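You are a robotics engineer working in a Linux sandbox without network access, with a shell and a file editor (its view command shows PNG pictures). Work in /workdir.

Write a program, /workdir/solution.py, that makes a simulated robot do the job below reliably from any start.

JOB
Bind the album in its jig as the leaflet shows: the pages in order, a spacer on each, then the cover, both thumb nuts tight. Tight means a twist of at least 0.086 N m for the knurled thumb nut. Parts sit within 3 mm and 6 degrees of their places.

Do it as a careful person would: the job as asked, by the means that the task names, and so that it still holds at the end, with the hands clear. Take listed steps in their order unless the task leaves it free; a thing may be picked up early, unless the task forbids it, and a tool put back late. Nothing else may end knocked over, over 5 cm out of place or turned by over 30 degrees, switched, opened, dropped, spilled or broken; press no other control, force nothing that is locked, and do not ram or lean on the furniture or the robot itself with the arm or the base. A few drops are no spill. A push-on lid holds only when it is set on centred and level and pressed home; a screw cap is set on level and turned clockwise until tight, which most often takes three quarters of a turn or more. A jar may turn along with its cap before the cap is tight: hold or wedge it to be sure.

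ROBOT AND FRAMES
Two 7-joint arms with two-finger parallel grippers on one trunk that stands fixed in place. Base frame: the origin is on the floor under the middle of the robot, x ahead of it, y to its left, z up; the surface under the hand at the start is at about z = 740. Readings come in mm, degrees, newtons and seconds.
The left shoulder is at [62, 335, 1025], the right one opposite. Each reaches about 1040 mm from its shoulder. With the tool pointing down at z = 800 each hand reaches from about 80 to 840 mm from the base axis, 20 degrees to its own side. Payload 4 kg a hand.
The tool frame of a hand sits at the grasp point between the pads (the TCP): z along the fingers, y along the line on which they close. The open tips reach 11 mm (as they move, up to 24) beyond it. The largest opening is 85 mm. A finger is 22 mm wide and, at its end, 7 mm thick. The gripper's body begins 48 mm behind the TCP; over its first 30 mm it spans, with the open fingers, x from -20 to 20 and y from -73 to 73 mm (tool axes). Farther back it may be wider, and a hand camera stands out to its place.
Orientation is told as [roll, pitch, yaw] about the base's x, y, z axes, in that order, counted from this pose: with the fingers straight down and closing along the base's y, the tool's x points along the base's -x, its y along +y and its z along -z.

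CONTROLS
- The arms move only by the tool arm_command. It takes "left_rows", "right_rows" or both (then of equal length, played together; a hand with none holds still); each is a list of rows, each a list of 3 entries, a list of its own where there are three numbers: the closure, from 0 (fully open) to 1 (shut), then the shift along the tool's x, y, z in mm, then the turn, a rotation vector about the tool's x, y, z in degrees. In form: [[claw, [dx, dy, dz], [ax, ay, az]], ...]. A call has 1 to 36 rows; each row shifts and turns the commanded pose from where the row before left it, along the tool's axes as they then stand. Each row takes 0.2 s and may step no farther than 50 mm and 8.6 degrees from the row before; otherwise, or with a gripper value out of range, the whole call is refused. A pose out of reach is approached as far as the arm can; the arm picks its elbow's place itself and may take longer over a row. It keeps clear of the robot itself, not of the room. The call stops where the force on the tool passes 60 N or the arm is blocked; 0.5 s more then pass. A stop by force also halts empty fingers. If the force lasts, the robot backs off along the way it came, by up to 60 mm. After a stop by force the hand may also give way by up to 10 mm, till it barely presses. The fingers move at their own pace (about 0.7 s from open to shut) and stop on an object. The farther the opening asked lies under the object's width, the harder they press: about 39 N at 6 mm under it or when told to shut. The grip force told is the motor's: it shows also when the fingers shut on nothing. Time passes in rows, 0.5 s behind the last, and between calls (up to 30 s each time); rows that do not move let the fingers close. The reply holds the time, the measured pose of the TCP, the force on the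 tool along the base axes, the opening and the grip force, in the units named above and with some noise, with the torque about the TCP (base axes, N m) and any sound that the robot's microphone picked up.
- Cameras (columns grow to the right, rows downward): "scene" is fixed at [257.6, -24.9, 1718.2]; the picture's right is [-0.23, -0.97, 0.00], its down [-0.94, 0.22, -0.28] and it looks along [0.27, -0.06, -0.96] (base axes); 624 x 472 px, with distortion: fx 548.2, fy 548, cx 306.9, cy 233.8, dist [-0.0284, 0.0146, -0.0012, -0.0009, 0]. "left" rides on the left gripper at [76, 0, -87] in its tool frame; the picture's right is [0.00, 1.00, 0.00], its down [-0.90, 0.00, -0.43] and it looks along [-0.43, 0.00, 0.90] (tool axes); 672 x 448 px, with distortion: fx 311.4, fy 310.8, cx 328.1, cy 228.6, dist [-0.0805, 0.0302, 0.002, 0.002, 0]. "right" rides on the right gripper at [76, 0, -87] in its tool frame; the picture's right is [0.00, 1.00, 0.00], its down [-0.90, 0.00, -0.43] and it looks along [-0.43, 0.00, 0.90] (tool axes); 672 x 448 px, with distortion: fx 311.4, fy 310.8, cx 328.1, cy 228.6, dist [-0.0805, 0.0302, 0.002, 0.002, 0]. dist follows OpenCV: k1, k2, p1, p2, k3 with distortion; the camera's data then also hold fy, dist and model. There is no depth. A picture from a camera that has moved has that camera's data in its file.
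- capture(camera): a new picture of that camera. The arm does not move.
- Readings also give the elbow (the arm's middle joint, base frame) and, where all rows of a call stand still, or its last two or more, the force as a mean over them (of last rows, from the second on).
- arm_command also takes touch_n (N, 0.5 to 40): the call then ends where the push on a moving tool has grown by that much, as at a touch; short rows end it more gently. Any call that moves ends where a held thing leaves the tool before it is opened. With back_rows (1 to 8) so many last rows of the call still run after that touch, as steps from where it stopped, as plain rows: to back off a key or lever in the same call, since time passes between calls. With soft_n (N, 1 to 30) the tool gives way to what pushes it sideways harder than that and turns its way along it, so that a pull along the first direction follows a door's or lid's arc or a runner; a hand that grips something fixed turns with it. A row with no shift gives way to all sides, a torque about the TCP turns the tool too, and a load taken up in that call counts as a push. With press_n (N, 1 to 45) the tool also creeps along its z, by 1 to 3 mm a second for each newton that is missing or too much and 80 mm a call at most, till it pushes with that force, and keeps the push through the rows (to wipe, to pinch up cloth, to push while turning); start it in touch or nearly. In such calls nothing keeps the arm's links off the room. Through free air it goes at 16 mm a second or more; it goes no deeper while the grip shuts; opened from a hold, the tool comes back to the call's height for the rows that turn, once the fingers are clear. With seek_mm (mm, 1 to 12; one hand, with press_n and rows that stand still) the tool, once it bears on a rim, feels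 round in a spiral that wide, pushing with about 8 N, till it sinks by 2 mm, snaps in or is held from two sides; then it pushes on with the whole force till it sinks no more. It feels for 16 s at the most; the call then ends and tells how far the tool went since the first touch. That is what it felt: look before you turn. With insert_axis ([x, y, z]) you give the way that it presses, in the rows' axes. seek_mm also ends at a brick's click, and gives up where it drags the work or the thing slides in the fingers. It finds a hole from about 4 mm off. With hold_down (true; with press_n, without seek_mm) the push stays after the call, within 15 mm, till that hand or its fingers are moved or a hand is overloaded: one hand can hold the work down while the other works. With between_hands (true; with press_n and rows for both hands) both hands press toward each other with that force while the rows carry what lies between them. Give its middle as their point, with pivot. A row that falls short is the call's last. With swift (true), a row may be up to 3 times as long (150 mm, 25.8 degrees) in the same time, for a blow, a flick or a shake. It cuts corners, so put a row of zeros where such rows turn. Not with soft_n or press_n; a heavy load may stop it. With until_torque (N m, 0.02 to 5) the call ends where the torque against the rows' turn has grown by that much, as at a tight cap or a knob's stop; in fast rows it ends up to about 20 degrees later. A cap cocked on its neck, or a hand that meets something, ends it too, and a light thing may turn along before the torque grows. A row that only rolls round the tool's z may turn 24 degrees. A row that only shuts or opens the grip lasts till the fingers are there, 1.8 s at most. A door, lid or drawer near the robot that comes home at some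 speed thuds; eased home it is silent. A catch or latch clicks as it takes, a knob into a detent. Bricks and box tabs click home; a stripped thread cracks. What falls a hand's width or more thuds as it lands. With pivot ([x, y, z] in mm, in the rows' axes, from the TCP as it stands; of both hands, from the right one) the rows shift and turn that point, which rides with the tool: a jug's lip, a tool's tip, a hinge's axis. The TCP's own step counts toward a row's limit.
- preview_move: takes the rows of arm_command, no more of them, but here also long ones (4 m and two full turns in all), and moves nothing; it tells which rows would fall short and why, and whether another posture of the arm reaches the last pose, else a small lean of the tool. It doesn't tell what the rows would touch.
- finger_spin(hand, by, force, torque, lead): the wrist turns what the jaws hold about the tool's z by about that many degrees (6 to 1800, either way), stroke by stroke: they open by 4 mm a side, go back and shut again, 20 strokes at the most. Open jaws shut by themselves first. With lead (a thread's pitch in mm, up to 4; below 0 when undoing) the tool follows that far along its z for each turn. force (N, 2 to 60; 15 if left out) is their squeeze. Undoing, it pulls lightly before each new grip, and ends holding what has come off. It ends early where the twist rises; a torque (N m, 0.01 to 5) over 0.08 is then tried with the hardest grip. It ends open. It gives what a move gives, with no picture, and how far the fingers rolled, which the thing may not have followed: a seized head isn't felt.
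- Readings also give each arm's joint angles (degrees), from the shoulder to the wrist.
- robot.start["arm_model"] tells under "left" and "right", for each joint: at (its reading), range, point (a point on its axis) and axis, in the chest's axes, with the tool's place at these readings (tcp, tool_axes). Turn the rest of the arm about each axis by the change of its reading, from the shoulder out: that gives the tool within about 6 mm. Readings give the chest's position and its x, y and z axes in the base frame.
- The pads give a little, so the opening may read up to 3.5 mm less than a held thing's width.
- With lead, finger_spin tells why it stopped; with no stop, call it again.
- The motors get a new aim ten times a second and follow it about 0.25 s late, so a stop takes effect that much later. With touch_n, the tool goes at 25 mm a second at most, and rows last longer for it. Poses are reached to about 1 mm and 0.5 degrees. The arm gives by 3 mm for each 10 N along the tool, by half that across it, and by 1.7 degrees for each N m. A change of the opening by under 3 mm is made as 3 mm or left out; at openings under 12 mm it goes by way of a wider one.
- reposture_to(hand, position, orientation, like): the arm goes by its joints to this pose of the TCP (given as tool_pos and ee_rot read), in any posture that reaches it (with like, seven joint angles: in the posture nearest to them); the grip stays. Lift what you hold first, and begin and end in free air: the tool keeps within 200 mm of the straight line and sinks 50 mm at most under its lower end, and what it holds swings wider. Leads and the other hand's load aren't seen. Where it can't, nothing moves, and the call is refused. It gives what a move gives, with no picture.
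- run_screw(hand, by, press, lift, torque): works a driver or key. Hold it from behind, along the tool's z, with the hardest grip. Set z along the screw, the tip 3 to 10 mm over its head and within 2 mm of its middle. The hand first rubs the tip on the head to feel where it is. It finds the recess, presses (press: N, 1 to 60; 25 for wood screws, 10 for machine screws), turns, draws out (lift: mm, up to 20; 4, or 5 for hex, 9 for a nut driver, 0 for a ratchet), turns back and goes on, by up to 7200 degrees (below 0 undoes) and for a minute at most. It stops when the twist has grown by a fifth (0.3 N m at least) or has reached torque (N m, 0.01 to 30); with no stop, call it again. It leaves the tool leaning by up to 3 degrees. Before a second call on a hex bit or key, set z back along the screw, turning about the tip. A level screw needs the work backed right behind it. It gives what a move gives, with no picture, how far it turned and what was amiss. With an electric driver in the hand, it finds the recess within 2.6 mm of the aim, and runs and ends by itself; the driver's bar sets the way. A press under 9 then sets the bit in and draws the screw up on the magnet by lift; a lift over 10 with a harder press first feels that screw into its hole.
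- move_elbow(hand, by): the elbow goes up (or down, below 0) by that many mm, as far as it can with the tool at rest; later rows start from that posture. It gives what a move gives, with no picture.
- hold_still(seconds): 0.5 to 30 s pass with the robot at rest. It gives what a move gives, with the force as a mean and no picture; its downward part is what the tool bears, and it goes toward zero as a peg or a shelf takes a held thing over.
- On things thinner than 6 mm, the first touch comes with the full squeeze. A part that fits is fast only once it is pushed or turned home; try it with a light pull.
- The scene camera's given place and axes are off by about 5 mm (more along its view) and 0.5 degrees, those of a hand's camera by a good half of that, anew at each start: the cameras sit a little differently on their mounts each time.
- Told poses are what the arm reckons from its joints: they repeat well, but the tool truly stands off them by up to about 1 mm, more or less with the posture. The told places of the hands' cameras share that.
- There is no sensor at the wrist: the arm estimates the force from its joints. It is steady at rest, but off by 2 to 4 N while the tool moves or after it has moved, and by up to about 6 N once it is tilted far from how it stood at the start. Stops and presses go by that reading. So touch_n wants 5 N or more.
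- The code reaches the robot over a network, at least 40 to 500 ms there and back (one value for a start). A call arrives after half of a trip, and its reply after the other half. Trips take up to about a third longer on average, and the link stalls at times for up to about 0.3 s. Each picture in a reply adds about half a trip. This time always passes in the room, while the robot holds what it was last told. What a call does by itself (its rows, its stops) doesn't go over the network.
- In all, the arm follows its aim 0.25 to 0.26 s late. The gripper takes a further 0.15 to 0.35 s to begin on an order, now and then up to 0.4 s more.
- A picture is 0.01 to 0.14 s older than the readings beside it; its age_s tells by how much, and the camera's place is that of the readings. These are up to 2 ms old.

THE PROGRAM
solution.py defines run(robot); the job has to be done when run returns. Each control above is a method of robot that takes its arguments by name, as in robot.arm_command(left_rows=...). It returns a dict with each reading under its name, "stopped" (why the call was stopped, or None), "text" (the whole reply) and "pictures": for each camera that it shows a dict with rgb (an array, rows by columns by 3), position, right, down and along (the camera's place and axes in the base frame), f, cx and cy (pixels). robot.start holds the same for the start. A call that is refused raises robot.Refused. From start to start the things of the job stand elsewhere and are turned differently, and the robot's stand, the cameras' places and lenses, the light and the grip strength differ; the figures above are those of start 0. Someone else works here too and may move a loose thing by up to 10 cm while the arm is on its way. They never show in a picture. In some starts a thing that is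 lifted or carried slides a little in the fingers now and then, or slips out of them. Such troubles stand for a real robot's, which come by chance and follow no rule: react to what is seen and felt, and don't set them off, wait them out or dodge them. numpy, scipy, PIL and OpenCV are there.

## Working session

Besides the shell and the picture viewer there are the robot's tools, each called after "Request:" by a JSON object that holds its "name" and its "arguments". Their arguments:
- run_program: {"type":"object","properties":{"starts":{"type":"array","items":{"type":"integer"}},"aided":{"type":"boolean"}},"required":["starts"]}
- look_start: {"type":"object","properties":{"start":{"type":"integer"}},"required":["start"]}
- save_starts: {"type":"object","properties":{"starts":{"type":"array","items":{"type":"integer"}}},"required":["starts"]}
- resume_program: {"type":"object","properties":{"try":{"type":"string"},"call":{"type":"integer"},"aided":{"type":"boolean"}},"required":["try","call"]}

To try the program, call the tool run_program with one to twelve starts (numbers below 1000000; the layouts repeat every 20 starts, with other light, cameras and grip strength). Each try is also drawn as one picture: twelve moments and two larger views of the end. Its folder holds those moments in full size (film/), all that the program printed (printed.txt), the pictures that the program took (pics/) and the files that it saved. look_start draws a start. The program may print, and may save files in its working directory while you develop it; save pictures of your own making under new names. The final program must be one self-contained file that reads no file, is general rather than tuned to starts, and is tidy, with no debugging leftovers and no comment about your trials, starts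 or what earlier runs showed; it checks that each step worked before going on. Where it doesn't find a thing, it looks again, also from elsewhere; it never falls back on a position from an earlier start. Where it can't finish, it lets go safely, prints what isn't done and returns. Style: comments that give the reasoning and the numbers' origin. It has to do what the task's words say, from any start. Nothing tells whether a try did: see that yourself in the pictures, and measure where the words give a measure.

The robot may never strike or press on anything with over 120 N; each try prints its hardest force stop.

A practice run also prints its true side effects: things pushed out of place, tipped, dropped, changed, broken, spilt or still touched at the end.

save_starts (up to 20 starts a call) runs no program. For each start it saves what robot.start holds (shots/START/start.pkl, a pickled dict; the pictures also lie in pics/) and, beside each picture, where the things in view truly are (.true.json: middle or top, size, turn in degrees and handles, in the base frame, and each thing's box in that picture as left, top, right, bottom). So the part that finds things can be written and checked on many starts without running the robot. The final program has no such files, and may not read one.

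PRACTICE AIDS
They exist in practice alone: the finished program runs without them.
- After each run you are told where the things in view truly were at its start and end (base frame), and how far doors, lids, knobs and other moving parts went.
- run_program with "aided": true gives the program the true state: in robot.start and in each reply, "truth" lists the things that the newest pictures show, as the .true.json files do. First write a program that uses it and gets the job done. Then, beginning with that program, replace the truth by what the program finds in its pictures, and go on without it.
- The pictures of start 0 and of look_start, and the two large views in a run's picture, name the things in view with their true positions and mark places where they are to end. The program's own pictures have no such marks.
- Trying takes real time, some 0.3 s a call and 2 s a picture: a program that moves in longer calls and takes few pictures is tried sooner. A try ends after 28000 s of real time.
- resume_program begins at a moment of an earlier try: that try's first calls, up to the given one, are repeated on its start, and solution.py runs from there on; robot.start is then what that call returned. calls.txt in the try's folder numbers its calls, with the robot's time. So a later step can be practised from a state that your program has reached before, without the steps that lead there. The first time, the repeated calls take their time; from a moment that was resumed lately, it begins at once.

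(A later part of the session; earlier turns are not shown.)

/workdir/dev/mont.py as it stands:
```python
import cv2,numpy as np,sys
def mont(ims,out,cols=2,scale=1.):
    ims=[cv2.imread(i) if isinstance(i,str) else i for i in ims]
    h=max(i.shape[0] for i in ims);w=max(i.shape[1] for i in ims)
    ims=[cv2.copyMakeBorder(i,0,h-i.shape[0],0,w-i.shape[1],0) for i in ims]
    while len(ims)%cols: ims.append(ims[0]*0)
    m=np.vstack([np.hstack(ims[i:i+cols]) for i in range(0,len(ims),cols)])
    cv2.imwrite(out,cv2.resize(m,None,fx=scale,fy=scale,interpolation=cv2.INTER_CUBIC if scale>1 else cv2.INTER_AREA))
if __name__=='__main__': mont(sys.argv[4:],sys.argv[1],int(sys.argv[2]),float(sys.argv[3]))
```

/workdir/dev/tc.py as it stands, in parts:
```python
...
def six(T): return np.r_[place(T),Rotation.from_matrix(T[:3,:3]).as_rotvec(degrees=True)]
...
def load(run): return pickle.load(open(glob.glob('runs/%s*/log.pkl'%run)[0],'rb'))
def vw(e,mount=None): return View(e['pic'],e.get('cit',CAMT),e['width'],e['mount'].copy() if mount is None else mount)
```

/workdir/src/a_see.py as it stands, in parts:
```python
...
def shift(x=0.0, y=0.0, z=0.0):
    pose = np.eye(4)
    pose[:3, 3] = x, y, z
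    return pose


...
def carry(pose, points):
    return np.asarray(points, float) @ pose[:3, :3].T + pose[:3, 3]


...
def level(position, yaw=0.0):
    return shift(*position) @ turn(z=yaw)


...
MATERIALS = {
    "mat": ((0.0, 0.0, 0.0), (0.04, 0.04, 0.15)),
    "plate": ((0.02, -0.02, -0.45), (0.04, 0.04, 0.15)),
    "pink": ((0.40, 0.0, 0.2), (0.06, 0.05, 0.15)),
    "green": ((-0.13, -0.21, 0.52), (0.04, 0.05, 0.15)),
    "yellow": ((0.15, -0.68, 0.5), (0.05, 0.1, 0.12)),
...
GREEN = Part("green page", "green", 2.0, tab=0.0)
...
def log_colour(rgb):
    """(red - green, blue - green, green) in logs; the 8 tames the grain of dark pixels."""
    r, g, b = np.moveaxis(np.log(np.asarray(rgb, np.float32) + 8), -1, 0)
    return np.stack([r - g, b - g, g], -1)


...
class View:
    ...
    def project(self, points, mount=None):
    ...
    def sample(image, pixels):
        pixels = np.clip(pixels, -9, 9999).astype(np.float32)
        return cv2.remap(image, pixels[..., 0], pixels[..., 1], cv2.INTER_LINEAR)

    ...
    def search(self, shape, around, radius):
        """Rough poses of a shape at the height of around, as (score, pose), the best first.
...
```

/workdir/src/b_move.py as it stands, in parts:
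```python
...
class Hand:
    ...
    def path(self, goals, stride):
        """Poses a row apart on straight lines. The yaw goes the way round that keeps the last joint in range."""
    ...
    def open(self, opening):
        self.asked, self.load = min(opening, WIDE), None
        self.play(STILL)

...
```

Request:
{"name": "run_program", "arguments": {"starts": [115,117,118,119,120,121,122,123,124,125,126,129], "aided": true}}

```text
start 115: the program ran to its end; ended at 853 s after 365 calls; force stops 0; side effects: none; picture: runs/033_start115/film.png
truly, at the start (base frame, mm): pink album page middle [520.0, -402.0, 760.0], turned -88.0 degrees; spacer strip middle [520.0, 17.0, 759.0], turned -90.0 degrees; green album page middle [520.0, 91.0, 760.0], turned -92.0 degrees; spacer strip middle [520.0, 170.0, 759.0], turned -90.0 degrees; yellow album page middle [520.0, -56.0, 760.0], turned -89.0 degrees; spacer strip middle [520.0, -478.0, 759.0], turned -90.0 degrees; front cover middle [520.0, -305.0, 759.0], turned -91.0 degrees; knurled thumb nut middle [389.0, -21.0, 754.0], turned 78.0 degrees; knurled thumb nut middle [417.0, -479.0, 754.0], turned -145.0 degrees; album project board middle [480.0, -180.0, 750.0], turned -90.0 degrees; back cover middle [520.0, -180.0, 771.0], turned -90.0 degrees
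truly, at the end (base frame, mm): pink album page middle [521.0, -184.0, 762.0], turned -90.0 degrees; spacer strip middle [520.0, -161.0, 763.0], turned -90.0 degrees; green album page middle [521.0, -184.0, 767.0], turned -90.0 degrees; spacer strip middle [520.0, -161.0, 773.0], turned -89.0 degrees; yellow album page middle [521.0, -184.0, 772.0], turned -89.0 degrees; spacer strip middle [521.0, -161.0, 768.0], turned -90.0 degrees; front cover middle [521.0, -180.0, 776.0], turned -89.0 degrees; knurled thumb nut middle [485.0, -161.0, 784.0], turned -175.0 degrees; knurled thumb nut middle [557.0, -161.0, 784.0], turned -30.0 degrees
The album is bound.

start 117: the program ran to its end; ended at 1113 s after 455 calls; force stops 0; side effects: none; picture: runs/033_start117/film.png
truly, at the start (base frame, mm): pink album page middle [670.0, -302.0, 760.0], turned -88.0 degrees; spacer strip middle [670.0, 117.0, 759.0], turned -90.0 degrees; green album page middle [670.0, 191.0, 760.0], turned -92.0 degrees; spacer strip middle [670.0, 270.0, 759.0], turned -90.0 degrees; yellow album page middle [670.0, 44.0, 760.0], turned -89.0 degrees; spacer strip middle [670.0, -378.0, 759.0], turned -90.0 degrees; front cover middle [670.0, -205.0, 759.0], turned -91.0 degrees; knurled thumb nut middle [513.0, 72.0, 754.0], turned -140.0 degrees; knurled thumb nut middle [497.0, -147.0, 754.0], turned 164.0 degrees; album project board middle [630.0, -80.0, 750.0], turned -90.0 degrees; back cover middle [670.0, -80.0, 771.0], turned -90.0 degrees
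truly, at the end (base frame, mm): pink album page middle [670.0, -83.0, 762.0], turned -89.0 degrees; green album page middle [670.0, -84.0, 767.0], turned -88.0 degrees; spacer strip middle [671.0, -61.0, 773.0], turned -88.0 degrees; yellow album page middle [671.0, -84.0, 772.0], turned -88.0 degrees; front cover middle [671.0, -80.0, 776.0], turned -88.0 degrees; knurled thumb nut middle [634.0, -61.0, 784.0], turned -27.0 degrees; knurled thumb nut middle [706.0, -60.0, 784.0], turned -65.0 degrees
Trying again: the green page lies out of reach.
Trying again: the fingers do not hold it.
The album is bound.

start 118: the program ran to its end; ended at 808 s after 358 calls; force stops 0; side effects: none; picture: runs/033_start118/film.png
truly, at the start (base frame, mm): pink album page middle [570.0, -302.0, 760.0], turned -88.0 degrees; spacer strip middle [570.0, 117.0, 759.0], turned -90.0 degrees; green album page middle [570.0, 191.0, 760.0], turned -92.0 degrees; spacer strip middle [570.0, 270.0, 759.0], turned -90.0 degrees; yellow album page middle [570.0, 44.0, 760.0], turned -89.0 degrees; spacer strip middle [570.0, -378.0, 759.0], turned -90.0 degrees; front cover middle [570.0, -205.0, 759.0], turned -91.0 degrees; knurled thumb nut middle [381.0, -229.0, 754.0], turned -5.0 degrees; knurled thumb nut middle [484.0, 11.0, 754.0], turned -10.0 degrees; back cover middle [570.0, -80.0, 771.0], turned -90.0 degrees; album project board middle [530.0, -80.0, 750.0], turned -90.0 degrees
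truly, at the end (base frame, mm): pink album page middle [570.0, -83.0, 762.0], turned -90.0 degrees; green album page middle [570.0, -83.0, 767.0], turned -89.0 degrees; spacer strip middle [571.0, -61.0, 773.0], turned -89.0 degrees; yellow album page middle [571.0, -83.0, 772.0], turned -89.0 degrees; front cover middle [571.0, -80.0, 776.0], turned -89.0 degrees; knurled thumb nut middle [606.0, -60.0, 784.0], turned 110.0 degrees; knurled thumb nut middle [534.0, -61.0, 784.0], turned 101.0 degrees
The album is bound.

start 119: the program ran to its end; ended at 845 s after 408 calls; force stops 0; side effects: none; picture: runs/033_start119/film.png
truly, at the start (base frame, mm): pink album page middle [570.0, -302.0, 760.0], turned -88.0 degrees; spacer strip middle [570.0, 117.0, 759.0], turned -90.0 degrees; green album page middle [570.0, 191.0, 760.0], turned -92.0 degrees; spacer strip middle [570.0, 270.0, 759.0], turned -90.0 degrees; yellow album page middle [570.0, 44.0, 760.0], turned -89.0 degrees; spacer strip middle [570.0, -378.0, 759.0], turned -90.0 degrees; front cover middle [570.0, -205.0, 759.0], turned -91.0 degrees; knurled thumb nut middle [650.0, -420.0, 754.0], turned -145.0 degrees; knurled thumb nut middle [582.0, -435.0, 754.0], turned -108.0 degrees; back cover middle [570.0, -80.0, 771.0], turned -90.0 degrees; album project board middle [530.0, -80.0, 750.0], turned -90.0 degrees
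truly, at the end (base frame, mm): pink album page middle [570.0, -83.0, 762.0], turned -90.0 degrees; green album page middle [570.0, -84.0, 767.0], turned -89.0 degrees; spacer strip middle [570.0, -62.0, 773.0], turned -89.0 degrees; yellow album page middle [570.0, -84.0, 772.0], turned -88.0 degrees; front cover middle [571.0, -80.0, 776.0], turned -89.0 degrees
Trying again: the fingers do not hold it.
The album is bound.

start 120: the program ran to its end; ended at 814 s after 375 calls; force stops 0; side effects: none; picture: runs/033_start120/film.png
truly, at the start (base frame, mm): pink album page middle [520.0, -302.0, 760.0], turned -88.0 degrees; spacer strip middle [520.0, 117.0, 759.0], turned -90.0 degrees; green album page middle [520.0, 191.0, 760.0], turned -92.0 degrees; spacer strip middle [520.0, 270.0, 759.0], turned -90.0 degrees; yellow album page middle [520.0, 44.0, 760.0], turned -89.0 degrees; spacer strip middle [520.0, -378.0, 759.0], turned -90.0 degrees; front cover middle [520.0, -205.0, 759.0], turned -91.0 degrees; knurled thumb nut middle [380.0, 63.0, 754.0], turned 29.0 degrees; knurled thumb nut middle [434.0, -274.0, 754.0], turned 7.0 degrees; back cover middle [520.0, -80.0, 771.0], turned -90.0 degrees; album project board middle [480.0, -80.0, 750.0], turned -90.0 degrees; album leaflet middle [822.0, -41.0, 873.0], turned -82.0 degrees
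truly, at the end (base frame, mm): pink album page middle [521.0, -84.0, 762.0], turned -90.0 degrees; spacer strip middle [521.0, -60.0, 763.0], turned -90.0 degrees; green album page middle [521.0, -84.0, 767.0], turned -90.0 degrees; yellow album page middle [521.0, -84.0, 772.0], turned -89.0 degrees; front cover middle [521.0, -80.0, 776.0], turned -90.0 degrees; knurled thumb nut middle [485.0, -60.0, 784.0], turned 127.0 degrees; knurled thumb nut middle [557.0, -61.0, 784.0], turned 82.0 degrees
Trying again: the fingers do not hold it.
The album is bound.

start 121: the program ran to its end; ended at 887 s after 369 calls; force stops 0; side effects: none; picture: runs/033_start121/film.png
truly, at the start (base frame, mm): pink album page middle [470.0, -302.0, 760.0], turned -88.0 degrees; spacer strip middle [470.0, 117.0, 759.0], turned -90.0 degrees; green album page middle [470.0, 191.0, 760.0], turned -92.0 degrees; spacer strip middle [470.0, 270.0, 759.0], turned -90.0 degrees; yellow album page middle [470.0, 44.0, 760.0], turned -89.0 degrees; spacer strip middle [470.0, -378.0, 759.0], turned -90.0 degrees; front cover middle [470.0, -205.0, 759.0], turned -91.0 degrees; knurled thumb nut middle [351.0, -121.0, 754.0], turned 127.0 degrees; knurled thumb nut middle [384.0, -345.0, 754.0], turned -26.0 degrees; back cover middle [470.0, -80.0, 771.0], turned -90.0 degrees; album project board middle [430.0, -80.0, 750.0], turned -90.0 degrees; album leaflet middle [732.0, -90.0, 873.0], turned -94.0 degrees
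truly, at the end (base frame, mm): pink album page middle [470.0, -83.0, 762.0], turned -90.0 degrees; spacer strip middle [470.0, -61.0, 763.0], turned -89.0 degrees; green album page middle [471.0, -84.0, 767.0], turned -89.0 degrees; yellow album page middle [471.0, -84.0, 772.0], turned -89.0 degrees; front cover middle [471.0, -80.0, 776.0], turned -90.0 degrees; knurled thumb nut middle [506.0, -60.0, 784.0], turned -127.0 degrees; knurled thumb nut middle [434.0, -61.0, 784.0], turned 80.0 degrees
The album is bound.

start 122: the program ran to its end; ended at 916 s after 411 calls; force stops 0; side effects: none; picture: runs/033_start122/film.png
truly, at the start (base frame, mm): pink album page middle [620.0, -352.0, 760.0], turned -88.0 degrees; spacer strip middle [620.0, 67.0, 759.0], turned -90.0 degrees; green album page middle [620.0, 141.0, 760.0], turned -92.0 degrees; spacer strip middle [620.0, 220.0, 759.0], turned -90.0 degrees; yellow album page middle [620.0, -6.0, 760.0], turned -89.0 degrees; spacer strip middle [620.0, -428.0, 759.0], turned -90.0 degrees; front cover middle [620.0, -255.0, 759.0], turned -91.0 degrees; knurled thumb nut middle [461.0, -55.0, 754.0], turned -172.0 degrees; knurled thumb nut middle [688.0, -479.0, 754.0], turned 35.0 degrees; back cover middle [620.0, -130.0, 771.0], turned -90.0 degrees; album project board middle [580.0, -130.0, 750.0], turned -90.0 degrees
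truly, at the end (base frame, mm): pink album page middle [621.0, -134.0, 762.0], turned -90.0 degrees; green album page middle [620.0, -134.0, 767.0], turned -89.0 degrees; spacer strip middle [621.0, -111.0, 773.0], turned -89.0 degrees; yellow album page middle [622.0, -134.0, 772.0], turned -88.0 degrees; front cover middle [621.0, -130.0, 776.0], turned -88.0 degrees; knurled thumb nut middle [585.0, -111.0, 784.0], turned -63.0 degrees; knurled thumb nut middle [657.0, -110.0, 784.0], turned 142.0 degrees
The album is bound.

start 123: the program ran to its end; ended at 865 s after 377 calls; force stops 0; side effects: none; picture: runs/033_start123/film.png
truly, at the start (base frame, mm): pink album page middle [520.0, -352.0, 760.0], turned -88.0 degrees; spacer strip middle [520.0, 67.0, 759.0], turned -90.0 degrees; green album page middle [520.0, 141.0, 760.0], turned -92.0 degrees; spacer strip middle [520.0, 220.0, 759.0], turned -90.0 degrees; yellow album page middle [520.0, -6.0, 760.0], turned -89.0 degrees; spacer strip middle [520.0, -428.0, 759.0], turned -90.0 degrees; front cover middle [520.0, -255.0, 759.0], turned -91.0 degrees; knurled thumb nut middle [435.0, -356.0, 754.0], turned -171.0 degrees; knurled thumb nut middle [400.0, -427.0, 754.0], turned 98.0 degrees; album project board middle [480.0, -130.0, 750.0], turned -90.0 degrees; back cover middle [520.0, -130.0, 771.0], turned -90.0 degrees
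truly, at the end (base frame, mm): pink album page middle [521.0, -134.0, 762.0], turned -89.0 degrees; spacer strip middle [520.0, -111.0, 763.0], turned -89.0 degrees; green album page middle [520.0, -134.0, 767.0], turned -90.0 degrees; yellow album page middle [520.0, -134.0, 772.0], turned -89.0 degrees; front cover middle [521.0, -130.0, 776.0], turned -90.0 degrees; knurled thumb nut middle [484.0, -111.0, 784.0], turned -61.0 degrees; knurled thumb nut middle [556.0, -110.0, 784.0], turned -150.0 degrees
The album is bound.

start 124: the program ran to its end; ended at 818 s after 359 calls; force stops 0; side effects: none; picture: runs/033_start124/film.png
truly, at the start (base frame, mm): pink album page middle [520.0, -352.0, 760.0], turned -88.0 degrees; spacer strip middle [520.0, 67.0, 759.0], turned -90.0 degrees; green album page middle [520.0, 141.0, 760.0], turned -92.0 degrees; spacer strip middle [520.0, 220.0, 759.0], turned -90.0 degrees; yellow album page middle [520.0, -6.0, 760.0], turned -89.0 degrees; spacer strip middle [520.0, -428.0, 759.0], turned -90.0 degrees; front cover middle [520.0, -255.0, 759.0], turned -91.0 degrees; knurled thumb nut middle [358.0, -245.0, 754.0], turned -23.0 degrees; knurled thumb nut middle [335.0, -360.0, 754.0], turned -172.0 degrees; album project board middle [480.0, -130.0, 750.0], turned -90.0 degrees; back cover middle [520.0, -130.0, 771.0], turned -90.0 degrees; album leaflet middle [823.0, -242.0, 873.0], turned -87.0 degrees
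truly, at the end (base frame, mm): pink album page middle [520.0, -134.0, 762.0], turned -90.0 degrees; spacer strip middle [520.0, -111.0, 763.0], turned -89.0 degrees; green album page middle [520.0, -134.0, 767.0], turned -89.0 degrees; spacer strip middle [520.0, -111.0, 773.0], turned -89.0 degrees; yellow album page middle [521.0, -134.0, 772.0], turned -89.0 degrees; spacer strip middle [521.0, -111.0, 768.0], turned -88.0 degrees; front cover middle [521.0, -130.0, 776.0], turned -88.0 degrees; knurled thumb nut middle [556.0, -110.0, 784.0], turned 81.0 degrees; knurled thumb nut middle [484.0, -111.0, 784.0], turned -61.0 degrees
The album is bound.

start 125: the program ran to its end; ended at 1089 s after 415 calls; force stops 0; side effects: none; picture: runs/033_start125/film.png
truly, at the start (base frame, mm): pink album page middle [670.0, -402.0, 760.0], turned -88.0 degrees; spacer strip middle [670.0, 17.0, 759.0], turned -90.0 degrees; green album page middle [670.0, 91.0, 760.0], turned -92.0 degrees; spacer strip middle [670.0, 170.0, 759.0], turned -90.0 degrees; yellow album page middle [670.0, -56.0, 760.0], turned -89.0 degrees; spacer strip middle [670.0, -478.0, 759.0], turned -90.0 degrees; front cover middle [670.0, -305.0, 759.0], turned -91.0 degrees; knurled thumb nut middle [530.0, -264.0, 754.0], turned 6.0 degrees; knurled thumb nut middle [552.0, -69.0, 754.0], turned 53.0 degrees; album project board middle [630.0, -180.0, 750.0], turned -90.0 degrees; back cover middle [670.0, -180.0, 771.0], turned -90.0 degrees
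truly, at the end (base frame, mm): pink album page middle [671.0, -183.0, 762.0], turned -91.0 degrees; green album page middle [671.0, -184.0, 767.0], turned -90.0 degrees; spacer strip middle [670.0, -161.0, 773.0], turned -90.0 degrees; yellow album page middle [671.0, -184.0, 772.0], turned -89.0 degrees; front cover middle [671.0, -181.0, 776.0], turned -90.0 degrees
The album is bound.

start 126: the program ran to its end; ended at 854 s after 384 calls; force stops 0; side effects: none; picture: runs/033_start126/film.png
truly, at the start (base frame, mm): pink album page middle [670.0, -302.0, 760.0], turned -88.0 degrees; spacer strip middle [670.0, 117.0, 759.0], turned -90.0 degrees; green album page middle [670.0, 191.0, 760.0], turned -92.0 degrees; spacer strip middle [670.0, 270.0, 759.0], turned -90.0 degrees; yellow album page middle [670.0, 44.0, 760.0], turned -89.0 degrees; spacer strip middle [670.0, -378.0, 759.0], turned -90.0 degrees; front cover middle [670.0, -205.0, 759.0], turned -91.0 degrees; knurled thumb nut middle [583.0, 78.0, 754.0], turned -156.0 degrees; knurled thumb nut middle [501.0, -237.0, 754.0], turned -41.0 degrees; album project board middle [630.0, -80.0, 750.0], turned -90.0 degrees; back cover middle [670.0, -80.0, 771.0], turned -90.0 degrees
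truly, at the end (base frame, mm): pink album page middle [671.0, -84.0, 762.0], turned -90.0 degrees; green album page middle [671.0, -84.0, 767.0], turned -89.0 degrees; spacer strip middle [671.0, -61.0, 773.0], turned -89.0 degrees; yellow album page middle [672.0, -84.0, 772.0], turned -89.0 degrees; front cover middle [671.0, -80.0, 776.0], turned -90.0 degrees; knurled thumb nut middle [635.0, -61.0, 784.0], turned -57.0 degrees; knurled thumb nut middle [707.0, -60.0, 784.0], turned 60.0 degrees
The album is bound.

start 129: the program ran to its end; ended at 955 s after 426 calls; force stops 0; side effects: none; picture: runs/033_start129/film.png
truly, at the start (base frame, mm): pink album page middle [520.0, -352.0, 760.0], turned -88.0 degrees; spacer strip middle [520.0, 67.0, 759.0], turned -90.0 degrees; green album page middle [520.0, 141.0, 760.0], turned -92.0 degrees; spacer strip middle [520.0, 220.0, 759.0], turned -90.0 degrees; yellow album page middle [520.0, -6.0, 760.0], turned -89.0 degrees; spacer strip middle [520.0, -428.0, 759.0], turned -90.0 degrees; front cover middle [520.0, -255.0, 759.0], turned -91.0 degrees; knurled thumb nut middle [407.0, -436.0, 754.0], turned -164.0 degrees; knurled thumb nut middle [305.0, -225.0, 749.0], turned -86.0 degrees; back cover middle [520.0, -130.0, 771.0], turned -90.0 degrees; album project board middle [480.0, -130.0, 750.0], turned -90.0 degrees; album leaflet middle [789.0, -112.0, 873.0], turned -84.0 degrees
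truly, at the end (base frame, mm): pink album page middle [521.0, -134.0, 762.0], turned -89.0 degrees; spacer strip middle [520.0, -111.0, 763.0], turned -89.0 degrees; green album page middle [520.0, -134.0, 767.0], turned -89.0 degrees; yellow album page middle [521.0, -134.0, 772.0], turned -88.0 degrees; front cover middle [521.0, -130.0, 776.0], turned -88.0 degrees; knurled thumb nut middle [484.0, -111.0, 784.0], turned -56.0 degrees; knurled thumb nut middle [556.0, -111.0, 784.0], turned 89.0 degrees
The album is bound.
```

```bash
cd /workdir; python3 - <<'EOF'
import sys; sys.path.insert(0,'dev')
from tc import *
ims=[]
for r in ('033_start119','033_start125'):
    L=load(r); e=L[-1]
    print(r,[(t['name'][:9],t['centre'],t.get('tilt')) for t in e['truth'] if 'nut' in t['name'] or 'cover' in t['name']])
    ims.append(e['pic']['rgb'][:330,120:560,::-1])
cv2.imwrite('pics/n.png',np.hstack(ims))
EOF
for d in runs/033*; do echo -n "${d#*start}: "; grep "   spin" $d/trace.txt | sed -e "s/.*rolled: //" -e "s/\.0'\]//" -e 's/ True/T/' -e 's/ False//' | tr '\n' ' '; grep -c SOUND $d/trace.txt; done; grep -h SOUND runs/033*/trace.txt | cut -c1-100 | sort | uniq -c
```

```text
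033_start119 [('front cov', [571.0, -80.0, 776.0], 0), ('knurled t', [534.0, -61.0, 784.0], 0), ('knurled t', [606.0, -61.0, 784.0], 0), ('back cove', [571.0, -80.0, 771.0], 0)]
033_start125 [('front cov', [671.0, -181.0, 776.0], 0), ('knurled t', [707.0, -161.0, 784.0], 0), ('knurled t', [635.0, -161.0, 784.0], 0), ('back cove', [671.0, -180.0, 771.0], 0)]
115: 180 109T 180 180 180 11T 15T 2T 0
117: 48T 180 102T 12T 18T 0
118: 180 127T 180 180 180 17T 11T 22T 0
119: 133T 180 180 180 71T 1T 2T 0
120: 180 156T 180 180 27T 2T 2T 0
121: 156T 180 180 55T 22T 2T 0
122: 180 180 2T 180 180 38T 2T 2T 0
123: 156T 180 180 38T 2T 2T 0
124: 180 109T 180 96T 2T 2T 0
125: 156T 180 180 180 44T 2T 12T 0
126: 180 2T 180 180 28T 22T 2T 0
129: 44T 180 109T 2T 2T 0
```

View /workdir/pics/n.png

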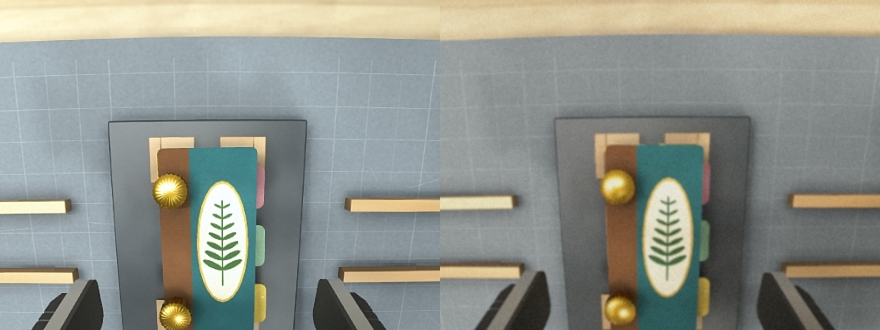

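```bash
cd /workdir; python3 - <<'EOF'
import glob,re
for d in sorted(glob.glob('runs/033*')):
    L=open(d+'/trace.txt').read().split('\n')
    z=[float(l.split()[3].strip(']')) if 0 else float(re.findall(r'[-\d.]+',l)[2]) for l in L if l.startswith('   calib')][1]
    out=[];cur=None
    for l in L:
        m=re.search(r'run_down \((\S+) (\S+)\) ->',l)
        if m: f=float(m[2]); n=int((f-z-18.4)/(.8*2/3)); cur=[f-z-18,n,0]; out.append(cur)
        m=re.search(r'rolled: ([\d.]+).*(True|False)',l)
        if m and cur:
            cur[2]+=float(m[1])
            if m[2]=='True': cur=None
    print(d[-3:],'%.1f'%z,['gap %.1f n %d rest %d total %d'%(g,n,r,n*240+r) for g,n,r in out])
EOF
for s in 117 119 120; do grep -B5 -A8 "RAISED" runs/033_start$s/trace.txt | grep -v "blob\|look\|MOVE\|fit " | cut -c1-190 | head -24; echo; done
```

```text
115 759.5 ['gap 4.8 n 8 rest 289 total 2209', 'gap 4.5 n 7 rest 551 total 2231']
117 759.9 ['gap 5.2 n 9 rest 48 total 2208', 'gap 4.8 n 8 rest 282 total 2202']
118 759.7 ['gap 5.0 n 8 rest 307 total 2227', 'gap 4.6 n 7 rest 557 total 2237']
119 760.1 ['gap 5.5 n 9 rest 133 total 2293', 'gap 4.7 n 8 rest 611 total 2531']
120 759.7 ['gap 5.1 n 8 rest 336 total 2256', 'gap 4.7 n 8 rest 387 total 2307']
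121 759.9 ['gap 5.5 n 9 rest 156 total 2316', 'gap 5.0 n 8 rest 415 total 2335']
122 760.0 ['gap 5.2 n 9 rest 362 total 2522', 'gap 5.0 n 8 rest 398 total 2318']
123 759.9 ['gap 5.2 n 9 rest 156 total 2316', 'gap 4.8 n 8 rest 398 total 2318']
124 759.8 ['gap 4.9 n 8 rest 289 total 2209', 'gap 4.9 n 8 rest 276 total 2196']
125 759.7 ['gap 5.3 n 9 rest 156 total 2316', 'gap 4.7 n 8 rest 584 total 2504']
126 759.8 ['gap 5.4 n 9 rest 182 total 2342', 'gap 5.0 n 8 rest 388 total 2308']
129 759.6 ['gap 5.3 n 9 rest 44 total 2204', 'gap 4.7 n 8 rest 289 total 2209']
250 inspect_part (green page [ 671.66  -97.04  759.85   -0.     -0.   -180.  ]) -> ([754.51 -42.82 754.92  10.22  10.78  89.64])
250 inspect_part RAISED the green page lies out of reach
250 stack RAISED the green page lies out of reach
263 inspect_part (green page [769.66 252.96 759.85   0.     0.   -90.  ]) -> ([670.89 213.05 760.11   0.02  -0.35  -2.1 ])
267 inspect_part (green page [670.89 213.05 760.11   0.02  -0.35  -2.1 ]) -> ([671.88 213.69 760.35   0.36  -0.35  -2.12])
267 is_home  -> False
278 pick_part  -> None ['load', '[  -1.31  -23.     13.84 -178.9    -0.02  -18.96]']
--
532 inspect_nut (nut [ 498.66 -147.04  753.85    0.      0.      0.  ]) -> ([ 497.66 -147.2   757.84    0.      0.      0.  ])
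   stop right stopped in row 6 (right hand): the held thing left the tool; the commanded pose is now the [496.8, -147.5, 830.1] [0.0, 0.2, 0.9] [0.01, -0.05, -0.12] 4.8
544 pick_nut RAISED the fingers do not hold it
544 fasten RAISED the fingers do not hold it
550 inspect_nut (nut [ 496.73 -147.47  757.87   -0.1     0.1     0.2 ]) -> ([ 503.5  -160.91  758.71    0.      0.      0.  ])

558 inspect_nut (nut [ 652.43 -420.82  754.05    0.      0.      0.  ]) -> ([ 650.3  -419.79  756.73    0.      0.      0.  ])
   stop right stopped in row 6 (right hand): the held thing left the tool; the commanded pose is now the [650.9, -419.7, 830.3] [1.3, 0.9, 1.0] [-0.14, -0.07, 0.07] 10.5
568 pick_nut RAISED the fingers do not hold it
568 fasten RAISED the fingers do not hold it
572 inspect_nut (nut [ 650.3  -420.21  758.13    0.05   -0.09    0.  ]) -> ([ 647.97 -417.23  756.13    0.      0.      0.  ])
582 pick_nut  -> 0 ['load', '[  -0.      0.     18.97 -173.7   -46.38    0.07]']

308 inspect_nut (nut [ 432.49 -274.59  753.64    0.      0.      0.  ]) -> ([ 434.22 -273.25  756.82    0.      0.      0.  ])
317 pick_nut RAISED the fingers do not hold it
317 fasten RAISED the fingers do not hold it
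```

```bash
cd /workdir; awk '/stack \(spacer\) -> True/{f=1} f{print; n++} n>150{exit}' runs/033_start117/trace.txt | grep -v "fit " | cut -c1-170 | head -36; grep -n "fit green" runs/033_start117/trace.txt | awk '$NF>0.5' | cut -c1-100 | head -20
```

```text
242 stack (spacer) -> True
   look 23 right [7, 68, -50, 47, 46, 80, 138]
250 inspect_part (green page [ 671.66  -97.04  759.85   -0.     -0.   -180.  ]) -> ([754.51 -42.82 754.92  10.22  10.78  89.64])
250 inspect_part RAISED the green page lies out of reach
250 stack RAISED the green page lies out of reach
   look 24 left [-5, 66, -21, 38, 7, 76, 85]
263 inspect_part (green page [769.66 252.96 759.85   0.     0.   -90.  ]) -> ([670.89 213.05 760.11   0.02  -0.35  -2.1 ])
   look 25 left [18, 46, 8, 79, -5, 43, -8]
267 inspect_part (green page [670.89 213.05 760.11   0.02  -0.35  -2.1 ]) -> ([671.88 213.69 760.35   0.36  -0.35  -2.12])
267 is_home  -> False
278 pick_part  -> None ['load', '[  -1.31  -23.     13.84 -178.9    -0.02  -18.96]']
   look 26 left [18, 48, 8, 80, -5, 41, -8]
278 see_in_hand  -> None ['load', '[  -1.9   -22.88   14.56 -178.55   -0.12  -18.93]']
   look 27 left [41, 65, 13, 42, -5, 63, -35]
282 see_in_hand  -> None ['load', '[  -1.88  -22.85   14.42 -178.53   -0.16  -18.73]']
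296 thread_on_posts  -> None
296 stack (green page) -> False
   look 28 right [14, 52, -21, 68, 28, 53, -41]
306 inspect_part (green page [670.98 -60.95 766.87   0.    -0.03   0.11]) -> ([670.7  -60.56 767.52  -0.47  -0.55   0.22])
   stop right stopped in row 7 (right hand): the force on the tool changed by as much as was asked; the  [670.5, -60.6, 790.4] [-2.1, 0.1, 2.1] [-0.11, -0.29, -0.04] 0.0
316 feel_height ([670.98 -60.95 759.87] 767.52 766.87 6.00) -> 766.36
316 is_home  -> True
316 stack (green page) -> True
   look 29 right [-15, 54, -24, 64, 21, 65, -9]
320 inspect_part (spacer [ 672.38 -376.04  759.84    0.      0.      0.  ]) -> ([ 671.2  -378.03  762.15   -0.29   -1.16    0.02])
320 is_home  -> False
332 pick_part  -> None ['load', '[ -0.     0.    17.36 179.8   -0.51   0.  ]']
   look 30 right [-16, 56, -25, 65, 22, 64, -9]
332 see_in_hand  -> None ['load', '[ -1.57   0.21  19.01 179.92  -0.07  -0.23]']
   look 31 right [16, 64, -22, 46, 20, 73, -33]
336 see_in_hand  -> None ['load', '[ -1.42   0.19  18.4  179.98  -0.02  -0.86]']
   stop right stopped in row 6 (right hand): the force on the tool changed by as much as was asked; the  [672.9, -60.5, 807.3] [-1.0, 1.0, 0.6] [-0.32, -0.04, 0.02] 16.0
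   look 32 right [17, 64, -22, 45, 20, 74, -32]
348 see_in_hand  -> None ['load', '[  -1.51    0.19   18.55 -179.51    0.05    0.74]']
357 thread_on_posts  -> None
357 stack (spacer) -> False
86:   fit green page [759.73 -49.16 749.5   14.13   5.65  97.76] 0.63
88:   fit green page [754.27 -50.05 755.32  10.78  10.49  90.4 ] 0.56
89:   fit green page [775.39 -49.55 732.94   9.56   4.76  94.42] 0.55
90:   fit green page [732.61 -52.37 778.31  13.08  15.09  87.8 ] 0.56
92:   fit green page [754.51 -42.82 754.92  10.22  10.78  89.64] 0.67
94:   fit green page [754.93 -46.07 769.86  23.81  21.63  91.49] 0.57
95:   fit green page [763.57 -46.75 761.45  22.3   21.49  89.92] 0.59
96:   fit green page [721.23 -51.94 789.97  17.72  13.88  93.71] 0.63
104:   fit green page [670.89 213.05 760.11   0.02  -0.35  -2.1 ] 1.00
107:   fit green page [671.88 213.69 760.35   0.36  -0.35  -2.12] 1.00
112:   fit green page [671.86 213.59 797.35   0.25  -0.05  -2.16] 0.96
115:   fit green page [671.39 -61.16 795.52  -0.17  -0.26   0.13] 0.99
120:   fit green page [670.7  -60.56 767.52  -0.47  -0.55   0.22] 0.91
```

```bash
cd /workdir; python3 - <<'EOF'
import sys; sys.path.insert(0,'dev')
from tc import *
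L=load('033_start117')
for i,e in enumerate(L[:26]): print(i,e['by'],end='; ')
jig=L[23]['jig']; ims=[]
for i in [k for k,e in enumerate(L[:24]) if e['by']=='overlook'][-2:]+[23]:
    e=L[i]; v=vw(e)
    print(i,[(t['name'][:9],t['centre']) for t in e['truth'] if 'green' in t['name']])
    for vv in (-210,170):
        print([( '%.2f'%s,six(p)[[0,1,5]].round()) for s,p in v.search(GREEN,carry(jig,(-50,vv,0)),330)])
    a=e['pic']['rgb'][...,::-1]; b=(v.likeness['green'][...,None]*255*np.ones(3)).astype(np.uint8)
    ims.append(cv2.resize(np.vstack([a,b]),None,fx=.75,fy=.75,interpolation=cv2.INTER_AREA))
cv2.imwrite('pics/n.png',np.hstack(ims))
EOF
```

```text
0 overlook; 1 measure_jig; 2 measure_jig; 3 measure_jig; 4 calibrate_left; 5 calibrate_left; 6 overlook; 7 overlook; 8 inspect_part; 9 inspect_part; 10 see_in_hand; 11 see_in_hand; 12 see_in_hand; 13 see_in_hand; 14 see_in_hand; 15 inspect_part; 16 inspect_part; 17 see_in_hand; 18 see_in_hand; 19 see_in_hand; 20 see_in_hand; 21 see_in_hand; 22 inspect_part; 23 inspect_part; 24 inspect_part; 25 inspect_part; 6 [('green alb', [670.0, 191.0, 760.0])]
[('0.75', array([ 672.,  -96., -180.])), ('0.35', array([779.,  29., -90.])), ('0.32', array([ 690., -299.,    0.])), ('0.31', array([ 662., -261.,   96.])), ('0.26', array([757., -76.,  90.])), ('0.25', array([694.,  48., -18.]))]
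[('0.75', array([ 672.,  -97., -180.])), ('0.43', array([779.,  40., -90.])), ('0.37', array([528.,  95., 174.])), ('0.36', array([ 691.,   38., -168.])), ('0.26', array([760., -80.,  90.]))]
7 [('green alb', [670.0, 191.0, 760.0])]
[('0.86', array([ 672.,  -99., -180.])), ('0.42', array([717.,  43.,   0.])), ('0.40', array([757., -73.,  90.])), ('0.38', array([ 770., -196.,  -90.])), ('0.32', array([481.,   5.,  90.])), ('0.29', array([ 712., -224.,  -42.])), ('0.25', array([529., -65.,   6.])), ('0.25', array([593.,  42.,  96.]))]
[('0.85', array([ 672.,  -97., -180.])), ('0.48', array([770., 253., -90.])), ('0.46', array([767.,  46., -90.])), ('0.43', array([672., 216.,   0.])), ('0.41', array([767., 139., -90.])), ('0.40', array([757., -74.,  90.])), ('0.39', array([ 690.,   -1., -180.])), ('0.39', array([527., 253., -90.]))]
23 [('green alb', [670.0, 191.0, 760.0])]
[('0.37', array([754., -49.,  90.])), ('0.35', array([727., -87., -18.])), ('0.30', array([ 742.,  -72., -138.])), ('0.28', array([685.,  52.,   6.])), ('0.26', array([599.,  28., -84.]))]
[('0.48', array([731., 131.,  54.])), ('0.37', array([754., -47.,  90.])), ('0.35', array([672., -81.,   0.])), ('0.32', array([ 712.,  114., -144.])), ('0.29', array([ 741.,  -70., -138.])), ('0.29', array([615.,  90.,  30.])), ('0.27', array([684.,  54.,   6.]))]
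```

View /workdir/pics/n.png

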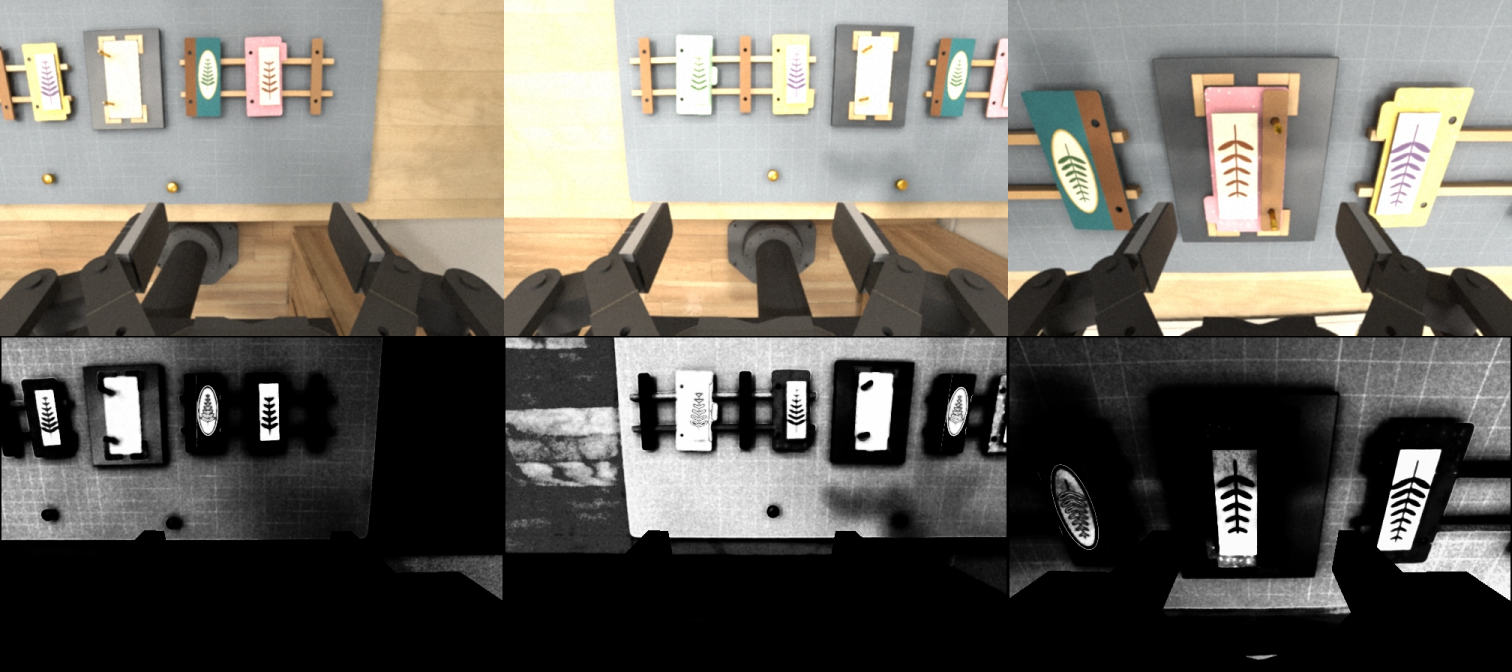

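```bash
cd /workdir; cat > dev/t20.py <<'EOF'
import sys; sys.path.insert(0,'dev')
from tc import *
rows=[]
SP={'pink':('pink',23,[(u,3) for u in (-50,-20,0,20,50)]),'green':('green',23,[(u,3) for u in (-50,-20,0,20,50)]),'yellow':('yellow',23,[(u,3) for u in (-50,-20,0,20,50)]),
    'brown':('spacer',0,[(u,0) for u in (-48,-20,0,20,48)]),'teal':('front',19,[(u,v) for u in (-50,50) for v in (-18,-28,-38)]),'cream':('back',19,[(u,-22) for u in (-30,-15,0,15,30)]),
    'plate':('back',19,[(u,v) for u in (-30,0,30) for v in (28,-66)])}
for f in sorted(glob.glob('runs/02[135]_*/log.pkl')+glob.glob('runs/033_*/log.pkl')):
    L=pickle.load(open(f,'rb'))
    for i,e in enumerate(L):
        if e['n']>0 and e['by']!='inspect_part' or e['by'] in('see_in_hand',) or e['n']>4: continue
        v=vw(e)
        for m,(name,dv,pts) in SP.items():
            for t in e['truth'] or []:
                if not t['name'].startswith(name) or t.get('tilt',0)>2: continue
                if name=='back':
                    if e['n']>0 or e['by']=='inspect_part': continue
                elif t['centre'][2]>760.5: continue
                T=level((*t['centre'][:2],760 if m!='plate' else 757),t['yaw']+90)@shift(0,dv)
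                px=v.project(carry(T,[(*p,0) for p in pts]))[None]
                if v.sample(v.free,px).min()<.99: continue
                rgb=np.median(v.sample(v.rgb,px)[0],0); lk=np.median(v.sample(v.likeness[m],px))
                rows.append((f.split('/')[1],i,m,v.mat,rgb,lk))
pickle.dump(rows,open('dev/colours.pkl','wb')); print(len(rows))
EOF
time python3 dev/t20.py; cat > dev/t21.py <<'EOF'
import sys; sys.path.insert(0,'dev')
from tc import *
rows=pickle.load(open('dev/colours.pkl','rb'))
for m in ('green','cream','pink','yellow','brown','teal','plate'):
    R=[r for r in rows if r[2]==m]; g=np.array([np.exp(r[3][2])-8 for r in R]); d=np.array([log_colour(r[4])-r[3] for r in R]); lk=np.array([r[5] for r in R]); rgb=np.array([r[4] for r in R])
    print(m,MATERIALS[m][0])
    for a,b in ((0,110),(110,135),(135,160),(160,180),(180,200),(200,256)):
        k=(g>=a)&(g<b)
        if k.sum() and (m in('green','cream') or a in(110,160,180,200)): print('  ',a,k.sum(),d[k].mean(0),d[k].std(0),rgb[k].mean(0).round(),'lk %.2f min %.2f'%(lk[k].mean(),lk[k].min()))
EOF
python3 dev/t21.py
```

```text
1787
green (-0.13, -0.21, 0.52)
   110 26 [-0.12 -0.21  0.49] [0.02 0.02 0.05] [177. 214. 179.] lk 0.97 min 0.86
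   135 58 [-0.1  -0.18  0.45] [0.04 0.04 0.08] [200. 236. 204.] lk 0.96 min 0.09
   160 11 [-0.05 -0.13  0.39] [0.05 0.06 0.04] [226. 251. 227.] lk 0.93 min 0.80
   180 1 [ 0.03 -0.03  0.33] [0. 0. 0.] [254. 255. 248.] lk 0.95 min 0.95
   200 1 [ 0.02 -0.    0.21] [0. 0. 0.] [254. 255. 254.] lk 1.00 min 1.00
cream (0.11, -0.2, 0.5)
   0 6 [ 0.12 -0.23  0.45] [0.02 0.02 0.1 ] [186. 175. 142.] lk 0.97 min 0.94
   110 90 [ 0.12 -0.22  0.45] [0.01 0.01 0.09] [215. 203. 166.] lk 0.98 min 0.95
   135 118 [ 0.1  -0.2   0.43] [0.03 0.04 0.07] [237. 228. 194.] lk 0.98 min 0.93
   160 24 [ 0.06 -0.16  0.36] [0.04 0.06 0.06] [250. 244. 213.] lk 0.98 min 0.97
   180 1 [ 0.03 -0.1   0.33] [0. 0. 0.] [255. 255. 233.] lk 0.99 min 0.99
   200 1 [ 0.02 -0.    0.21] [0. 0. 0.] [254. 254. 254.] lk 1.00 min 1.00
pink (0.4, 0.0, 0.2)
   110 61 [ 0.36 -0.02  0.1 ] [0.07 0.05 0.37] [204. 146. 151.] lk 0.89 min 0.00
   160 12 [ 0.26 -0.01  0.06] [0.07 0.04 0.37] [234. 186. 191.] lk 0.86 min 0.00
   180 1 [0.2  0.01 0.16] [0. 0. 0.] [255. 214. 217.] lk 0.93 min 0.93
   200 1 [0.07 0.01 0.16] [0. 0. 0.] [254. 241. 243.] lk 0.97 min 0.97
yellow (0.15, -0.68, 0.5)
   110 132 [ 0.13 -0.63  0.52] [0.04 0.11 0.09] [234. 218. 118.] lk 0.91 min 0.00
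   160 40 [ 0.07 -0.43  0.38] [0.05 0.15 0.05] [251. 245. 164.] lk 0.76 min 0.08
   180 3 [ 0.05 -0.53  0.29] [0.03 0.13 0.04] [254. 249. 146.] lk 0.96 min 0.91
   200 2 [ 0.02 -0.28  0.21] [0.   0.08 0.  ] [254. 254. 191.] lk 0.89 min 0.81
brown (0.37, -0.38, -0.27)
   110 112 [ 0.32 -0.36 -0.11] [0.03 0.04 0.19] [149. 113.  80.] lk 0.88 min 0.00
   160 35 [ 0.3  -0.35 -0.12] [0.02 0.04 0.21] [195. 149. 106.] lk 0.85 min 0.02
   180 5 [ 0.3  -0.36 -0.16] [0.01 0.01 0.14] [209. 157. 109.] lk 0.90 min 0.86
   200 2 [ 0.28 -0.34 -0.05] [0.02 0.01 0.03] [253. 194. 135.] lk 0.59 min 0.29
teal (-0.55, -0.01, -0.24)
   110 117 [-0.56 -0.01 -0.28] [0.01 0.   0.09] [47. 93. 96.] lk 0.99 min 0.94
   160 34 [-0.56 -0.01 -0.29] [0.02 0.01 0.07] [ 64. 123. 126.] lk 0.99 min 0.89
   180 1 [-0.56 -0.01 -0.24] [0. 0. 0.] [ 74. 140. 141.] lk 0.99 min 0.99
   200 1 [-0.54  0.   -0.24] [0. 0. 0.] [ 88. 160. 160.] lk 0.99 min 0.99
plate (0.02, -0.02, -0.45)
   110 88 [ 0.03 -0.02 -0.29] [0.01 0.01 0.17] [90. 93. 95.] lk 0.75 min 0.11
   160 24 [ 0.02 -0.02 -0.33] [0.01 0.01 0.2 ] [119. 121. 122.] lk 0.75 min 0.14
   180 1 [ 0.02 -0.02 -0.47] [0. 0. 0.] [108. 110. 110.] lk 0.99 min 0.99
   200 1 [ 0.01 -0.02 -0.49] [0. 0. 0.] [121. 123. 120.] lk 0.99 min 0.99
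real	1m46.327s
user	1m44.901s
sys	0m0.947s
```

```bash
cd /workdir; cat > dev/t22.py <<'EOF'
import glob,re,sys,numpy as np,collections
S=collections.defaultdict(list)
for d in sorted(sum([glob.glob('runs/%s_*'%a) for a in sys.argv[1:]],[])):
    best=0; jig=None
    for l in open(d+'/trace.txt'):
        if l.startswith('   look'): best=0
        elif l.startswith('   calib'):
            n=re.findall(r'-?\d+\.\d*',l); jig=np.array(n[:2],float); S['calib'].append((float(n[6]),d[5:]))
        elif l.startswith('   fit'): best=max(best,float(l.split()[-1]))
        elif ' inspect_part ' in l and 'RAISED' not in l:
            r=l.split('->')[1]; name=l.split('(')[1].split('[')[0].strip()
            if 'None' in r: S['none'].append((best,d[5:]+name)); continue
            p=np.array(re.findall(r'-?\d+\.\d*',r)[:2],float)
            S[('on ' if np.linalg.norm(p-jig)<3 else 'free ')+name.split()[-1]].append((best,d[5:]))
        elif ' see_in_hand ' in l: S['hand'].append((best,d[5:]))
        elif ' feel_height ' in l and 'RAISED' not in l:
            n=re.findall(r'-?\d+\.\d*',l)
            if len(n)==7: S['felt'].append((round(float(n[6])-float(n[4]),2),d[5:])); S['-felt'].append((-round(float(n[6])-float(n[4]),2),d[5:]))
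for k,v in S.items(): v.sort(); print(k,len(v),'med',v[len(v)//2][0],' '.join('%s:%s'%(a,b.replace('_start','/')) for a,b in v[:5]))
EOF
python3 dev/t22.py 023 025 033; python3 - <<'EOF'
import pickle,numpy as np,collections,sys
rows=pickle.load(open('dev/colours.pkl','rb'))
v={(r[0],r[1]):np.exp(r[3][2])-8 for r in rows}
print(len(v),sorted(((round(g),k) for k,g in v.items()),reverse=True)[:12])
EOF
```

```text
calib 108 med 0.93 0.11:023/102 0.13:023/102 0.13:023/102 0.14:023/102 0.14:023/102
free page 92 med 1.0 0.67:033/117 0.93:025/112 0.94:033/125 0.96:033/117 0.98:023/105
hand 436 med 0.96 0.69:033/115 0.8:025/112 0.82:025/100 0.83:033/117 0.84:025/110
on page 90 med 0.94 0.85:025/116 0.88:023/114 0.88:033/115 0.89:033/119 0.89:033/124
felt 207 med -0.41 -1.0:033/123 -0.88:033/129 -0.81:023/107 -0.81:025/103 -0.81:033/122
-felt 207 med 0.41 -15.72:033/129 -0.24:033/115 -0.12:025/114 -0.1:025/113 -0.1:025/113
free spacer 91 med 0.99 0.97:023/105 0.97:023/107 0.97:023/107 0.97:025/108 0.97:025/115
on spacer 88 med 0.82 0.64:033/121 0.66:023/101 0.7:033/129 0.71:023/104 0.71:025/100
free cover 28 med 1.0 1.0:023/101 1.0:023/104 1.0:023/105 1.0:023/107 1.0:025/100
on cover 28 med 0.86 0.73:033/118 0.74:033/119 0.78:033/125 0.79:033/129 0.81:025/113
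none 2 med 0 0:025/113green page 0:033/117pink page
on album 48 med 0.93 0.82:033/115 0.86:033/115 0.86:033/120 0.86:033/121 0.87:033/118
549 [(205, ('033_start117', 7)), (203, ('033_start117', 34)), (187, ('033_start117', 16)), (185, ('025_start113', 12)), (181, ('025_start113', 7)), (179, ('033_start117', 0)), (177, ('033_start117', 3)), (176, ('025_start113', 17)), (176, ('023_start105', 15)), (175, ('033_start117', 1)), (174, ('033_start121', 5)), (173, ('033_start125', 4))]
```

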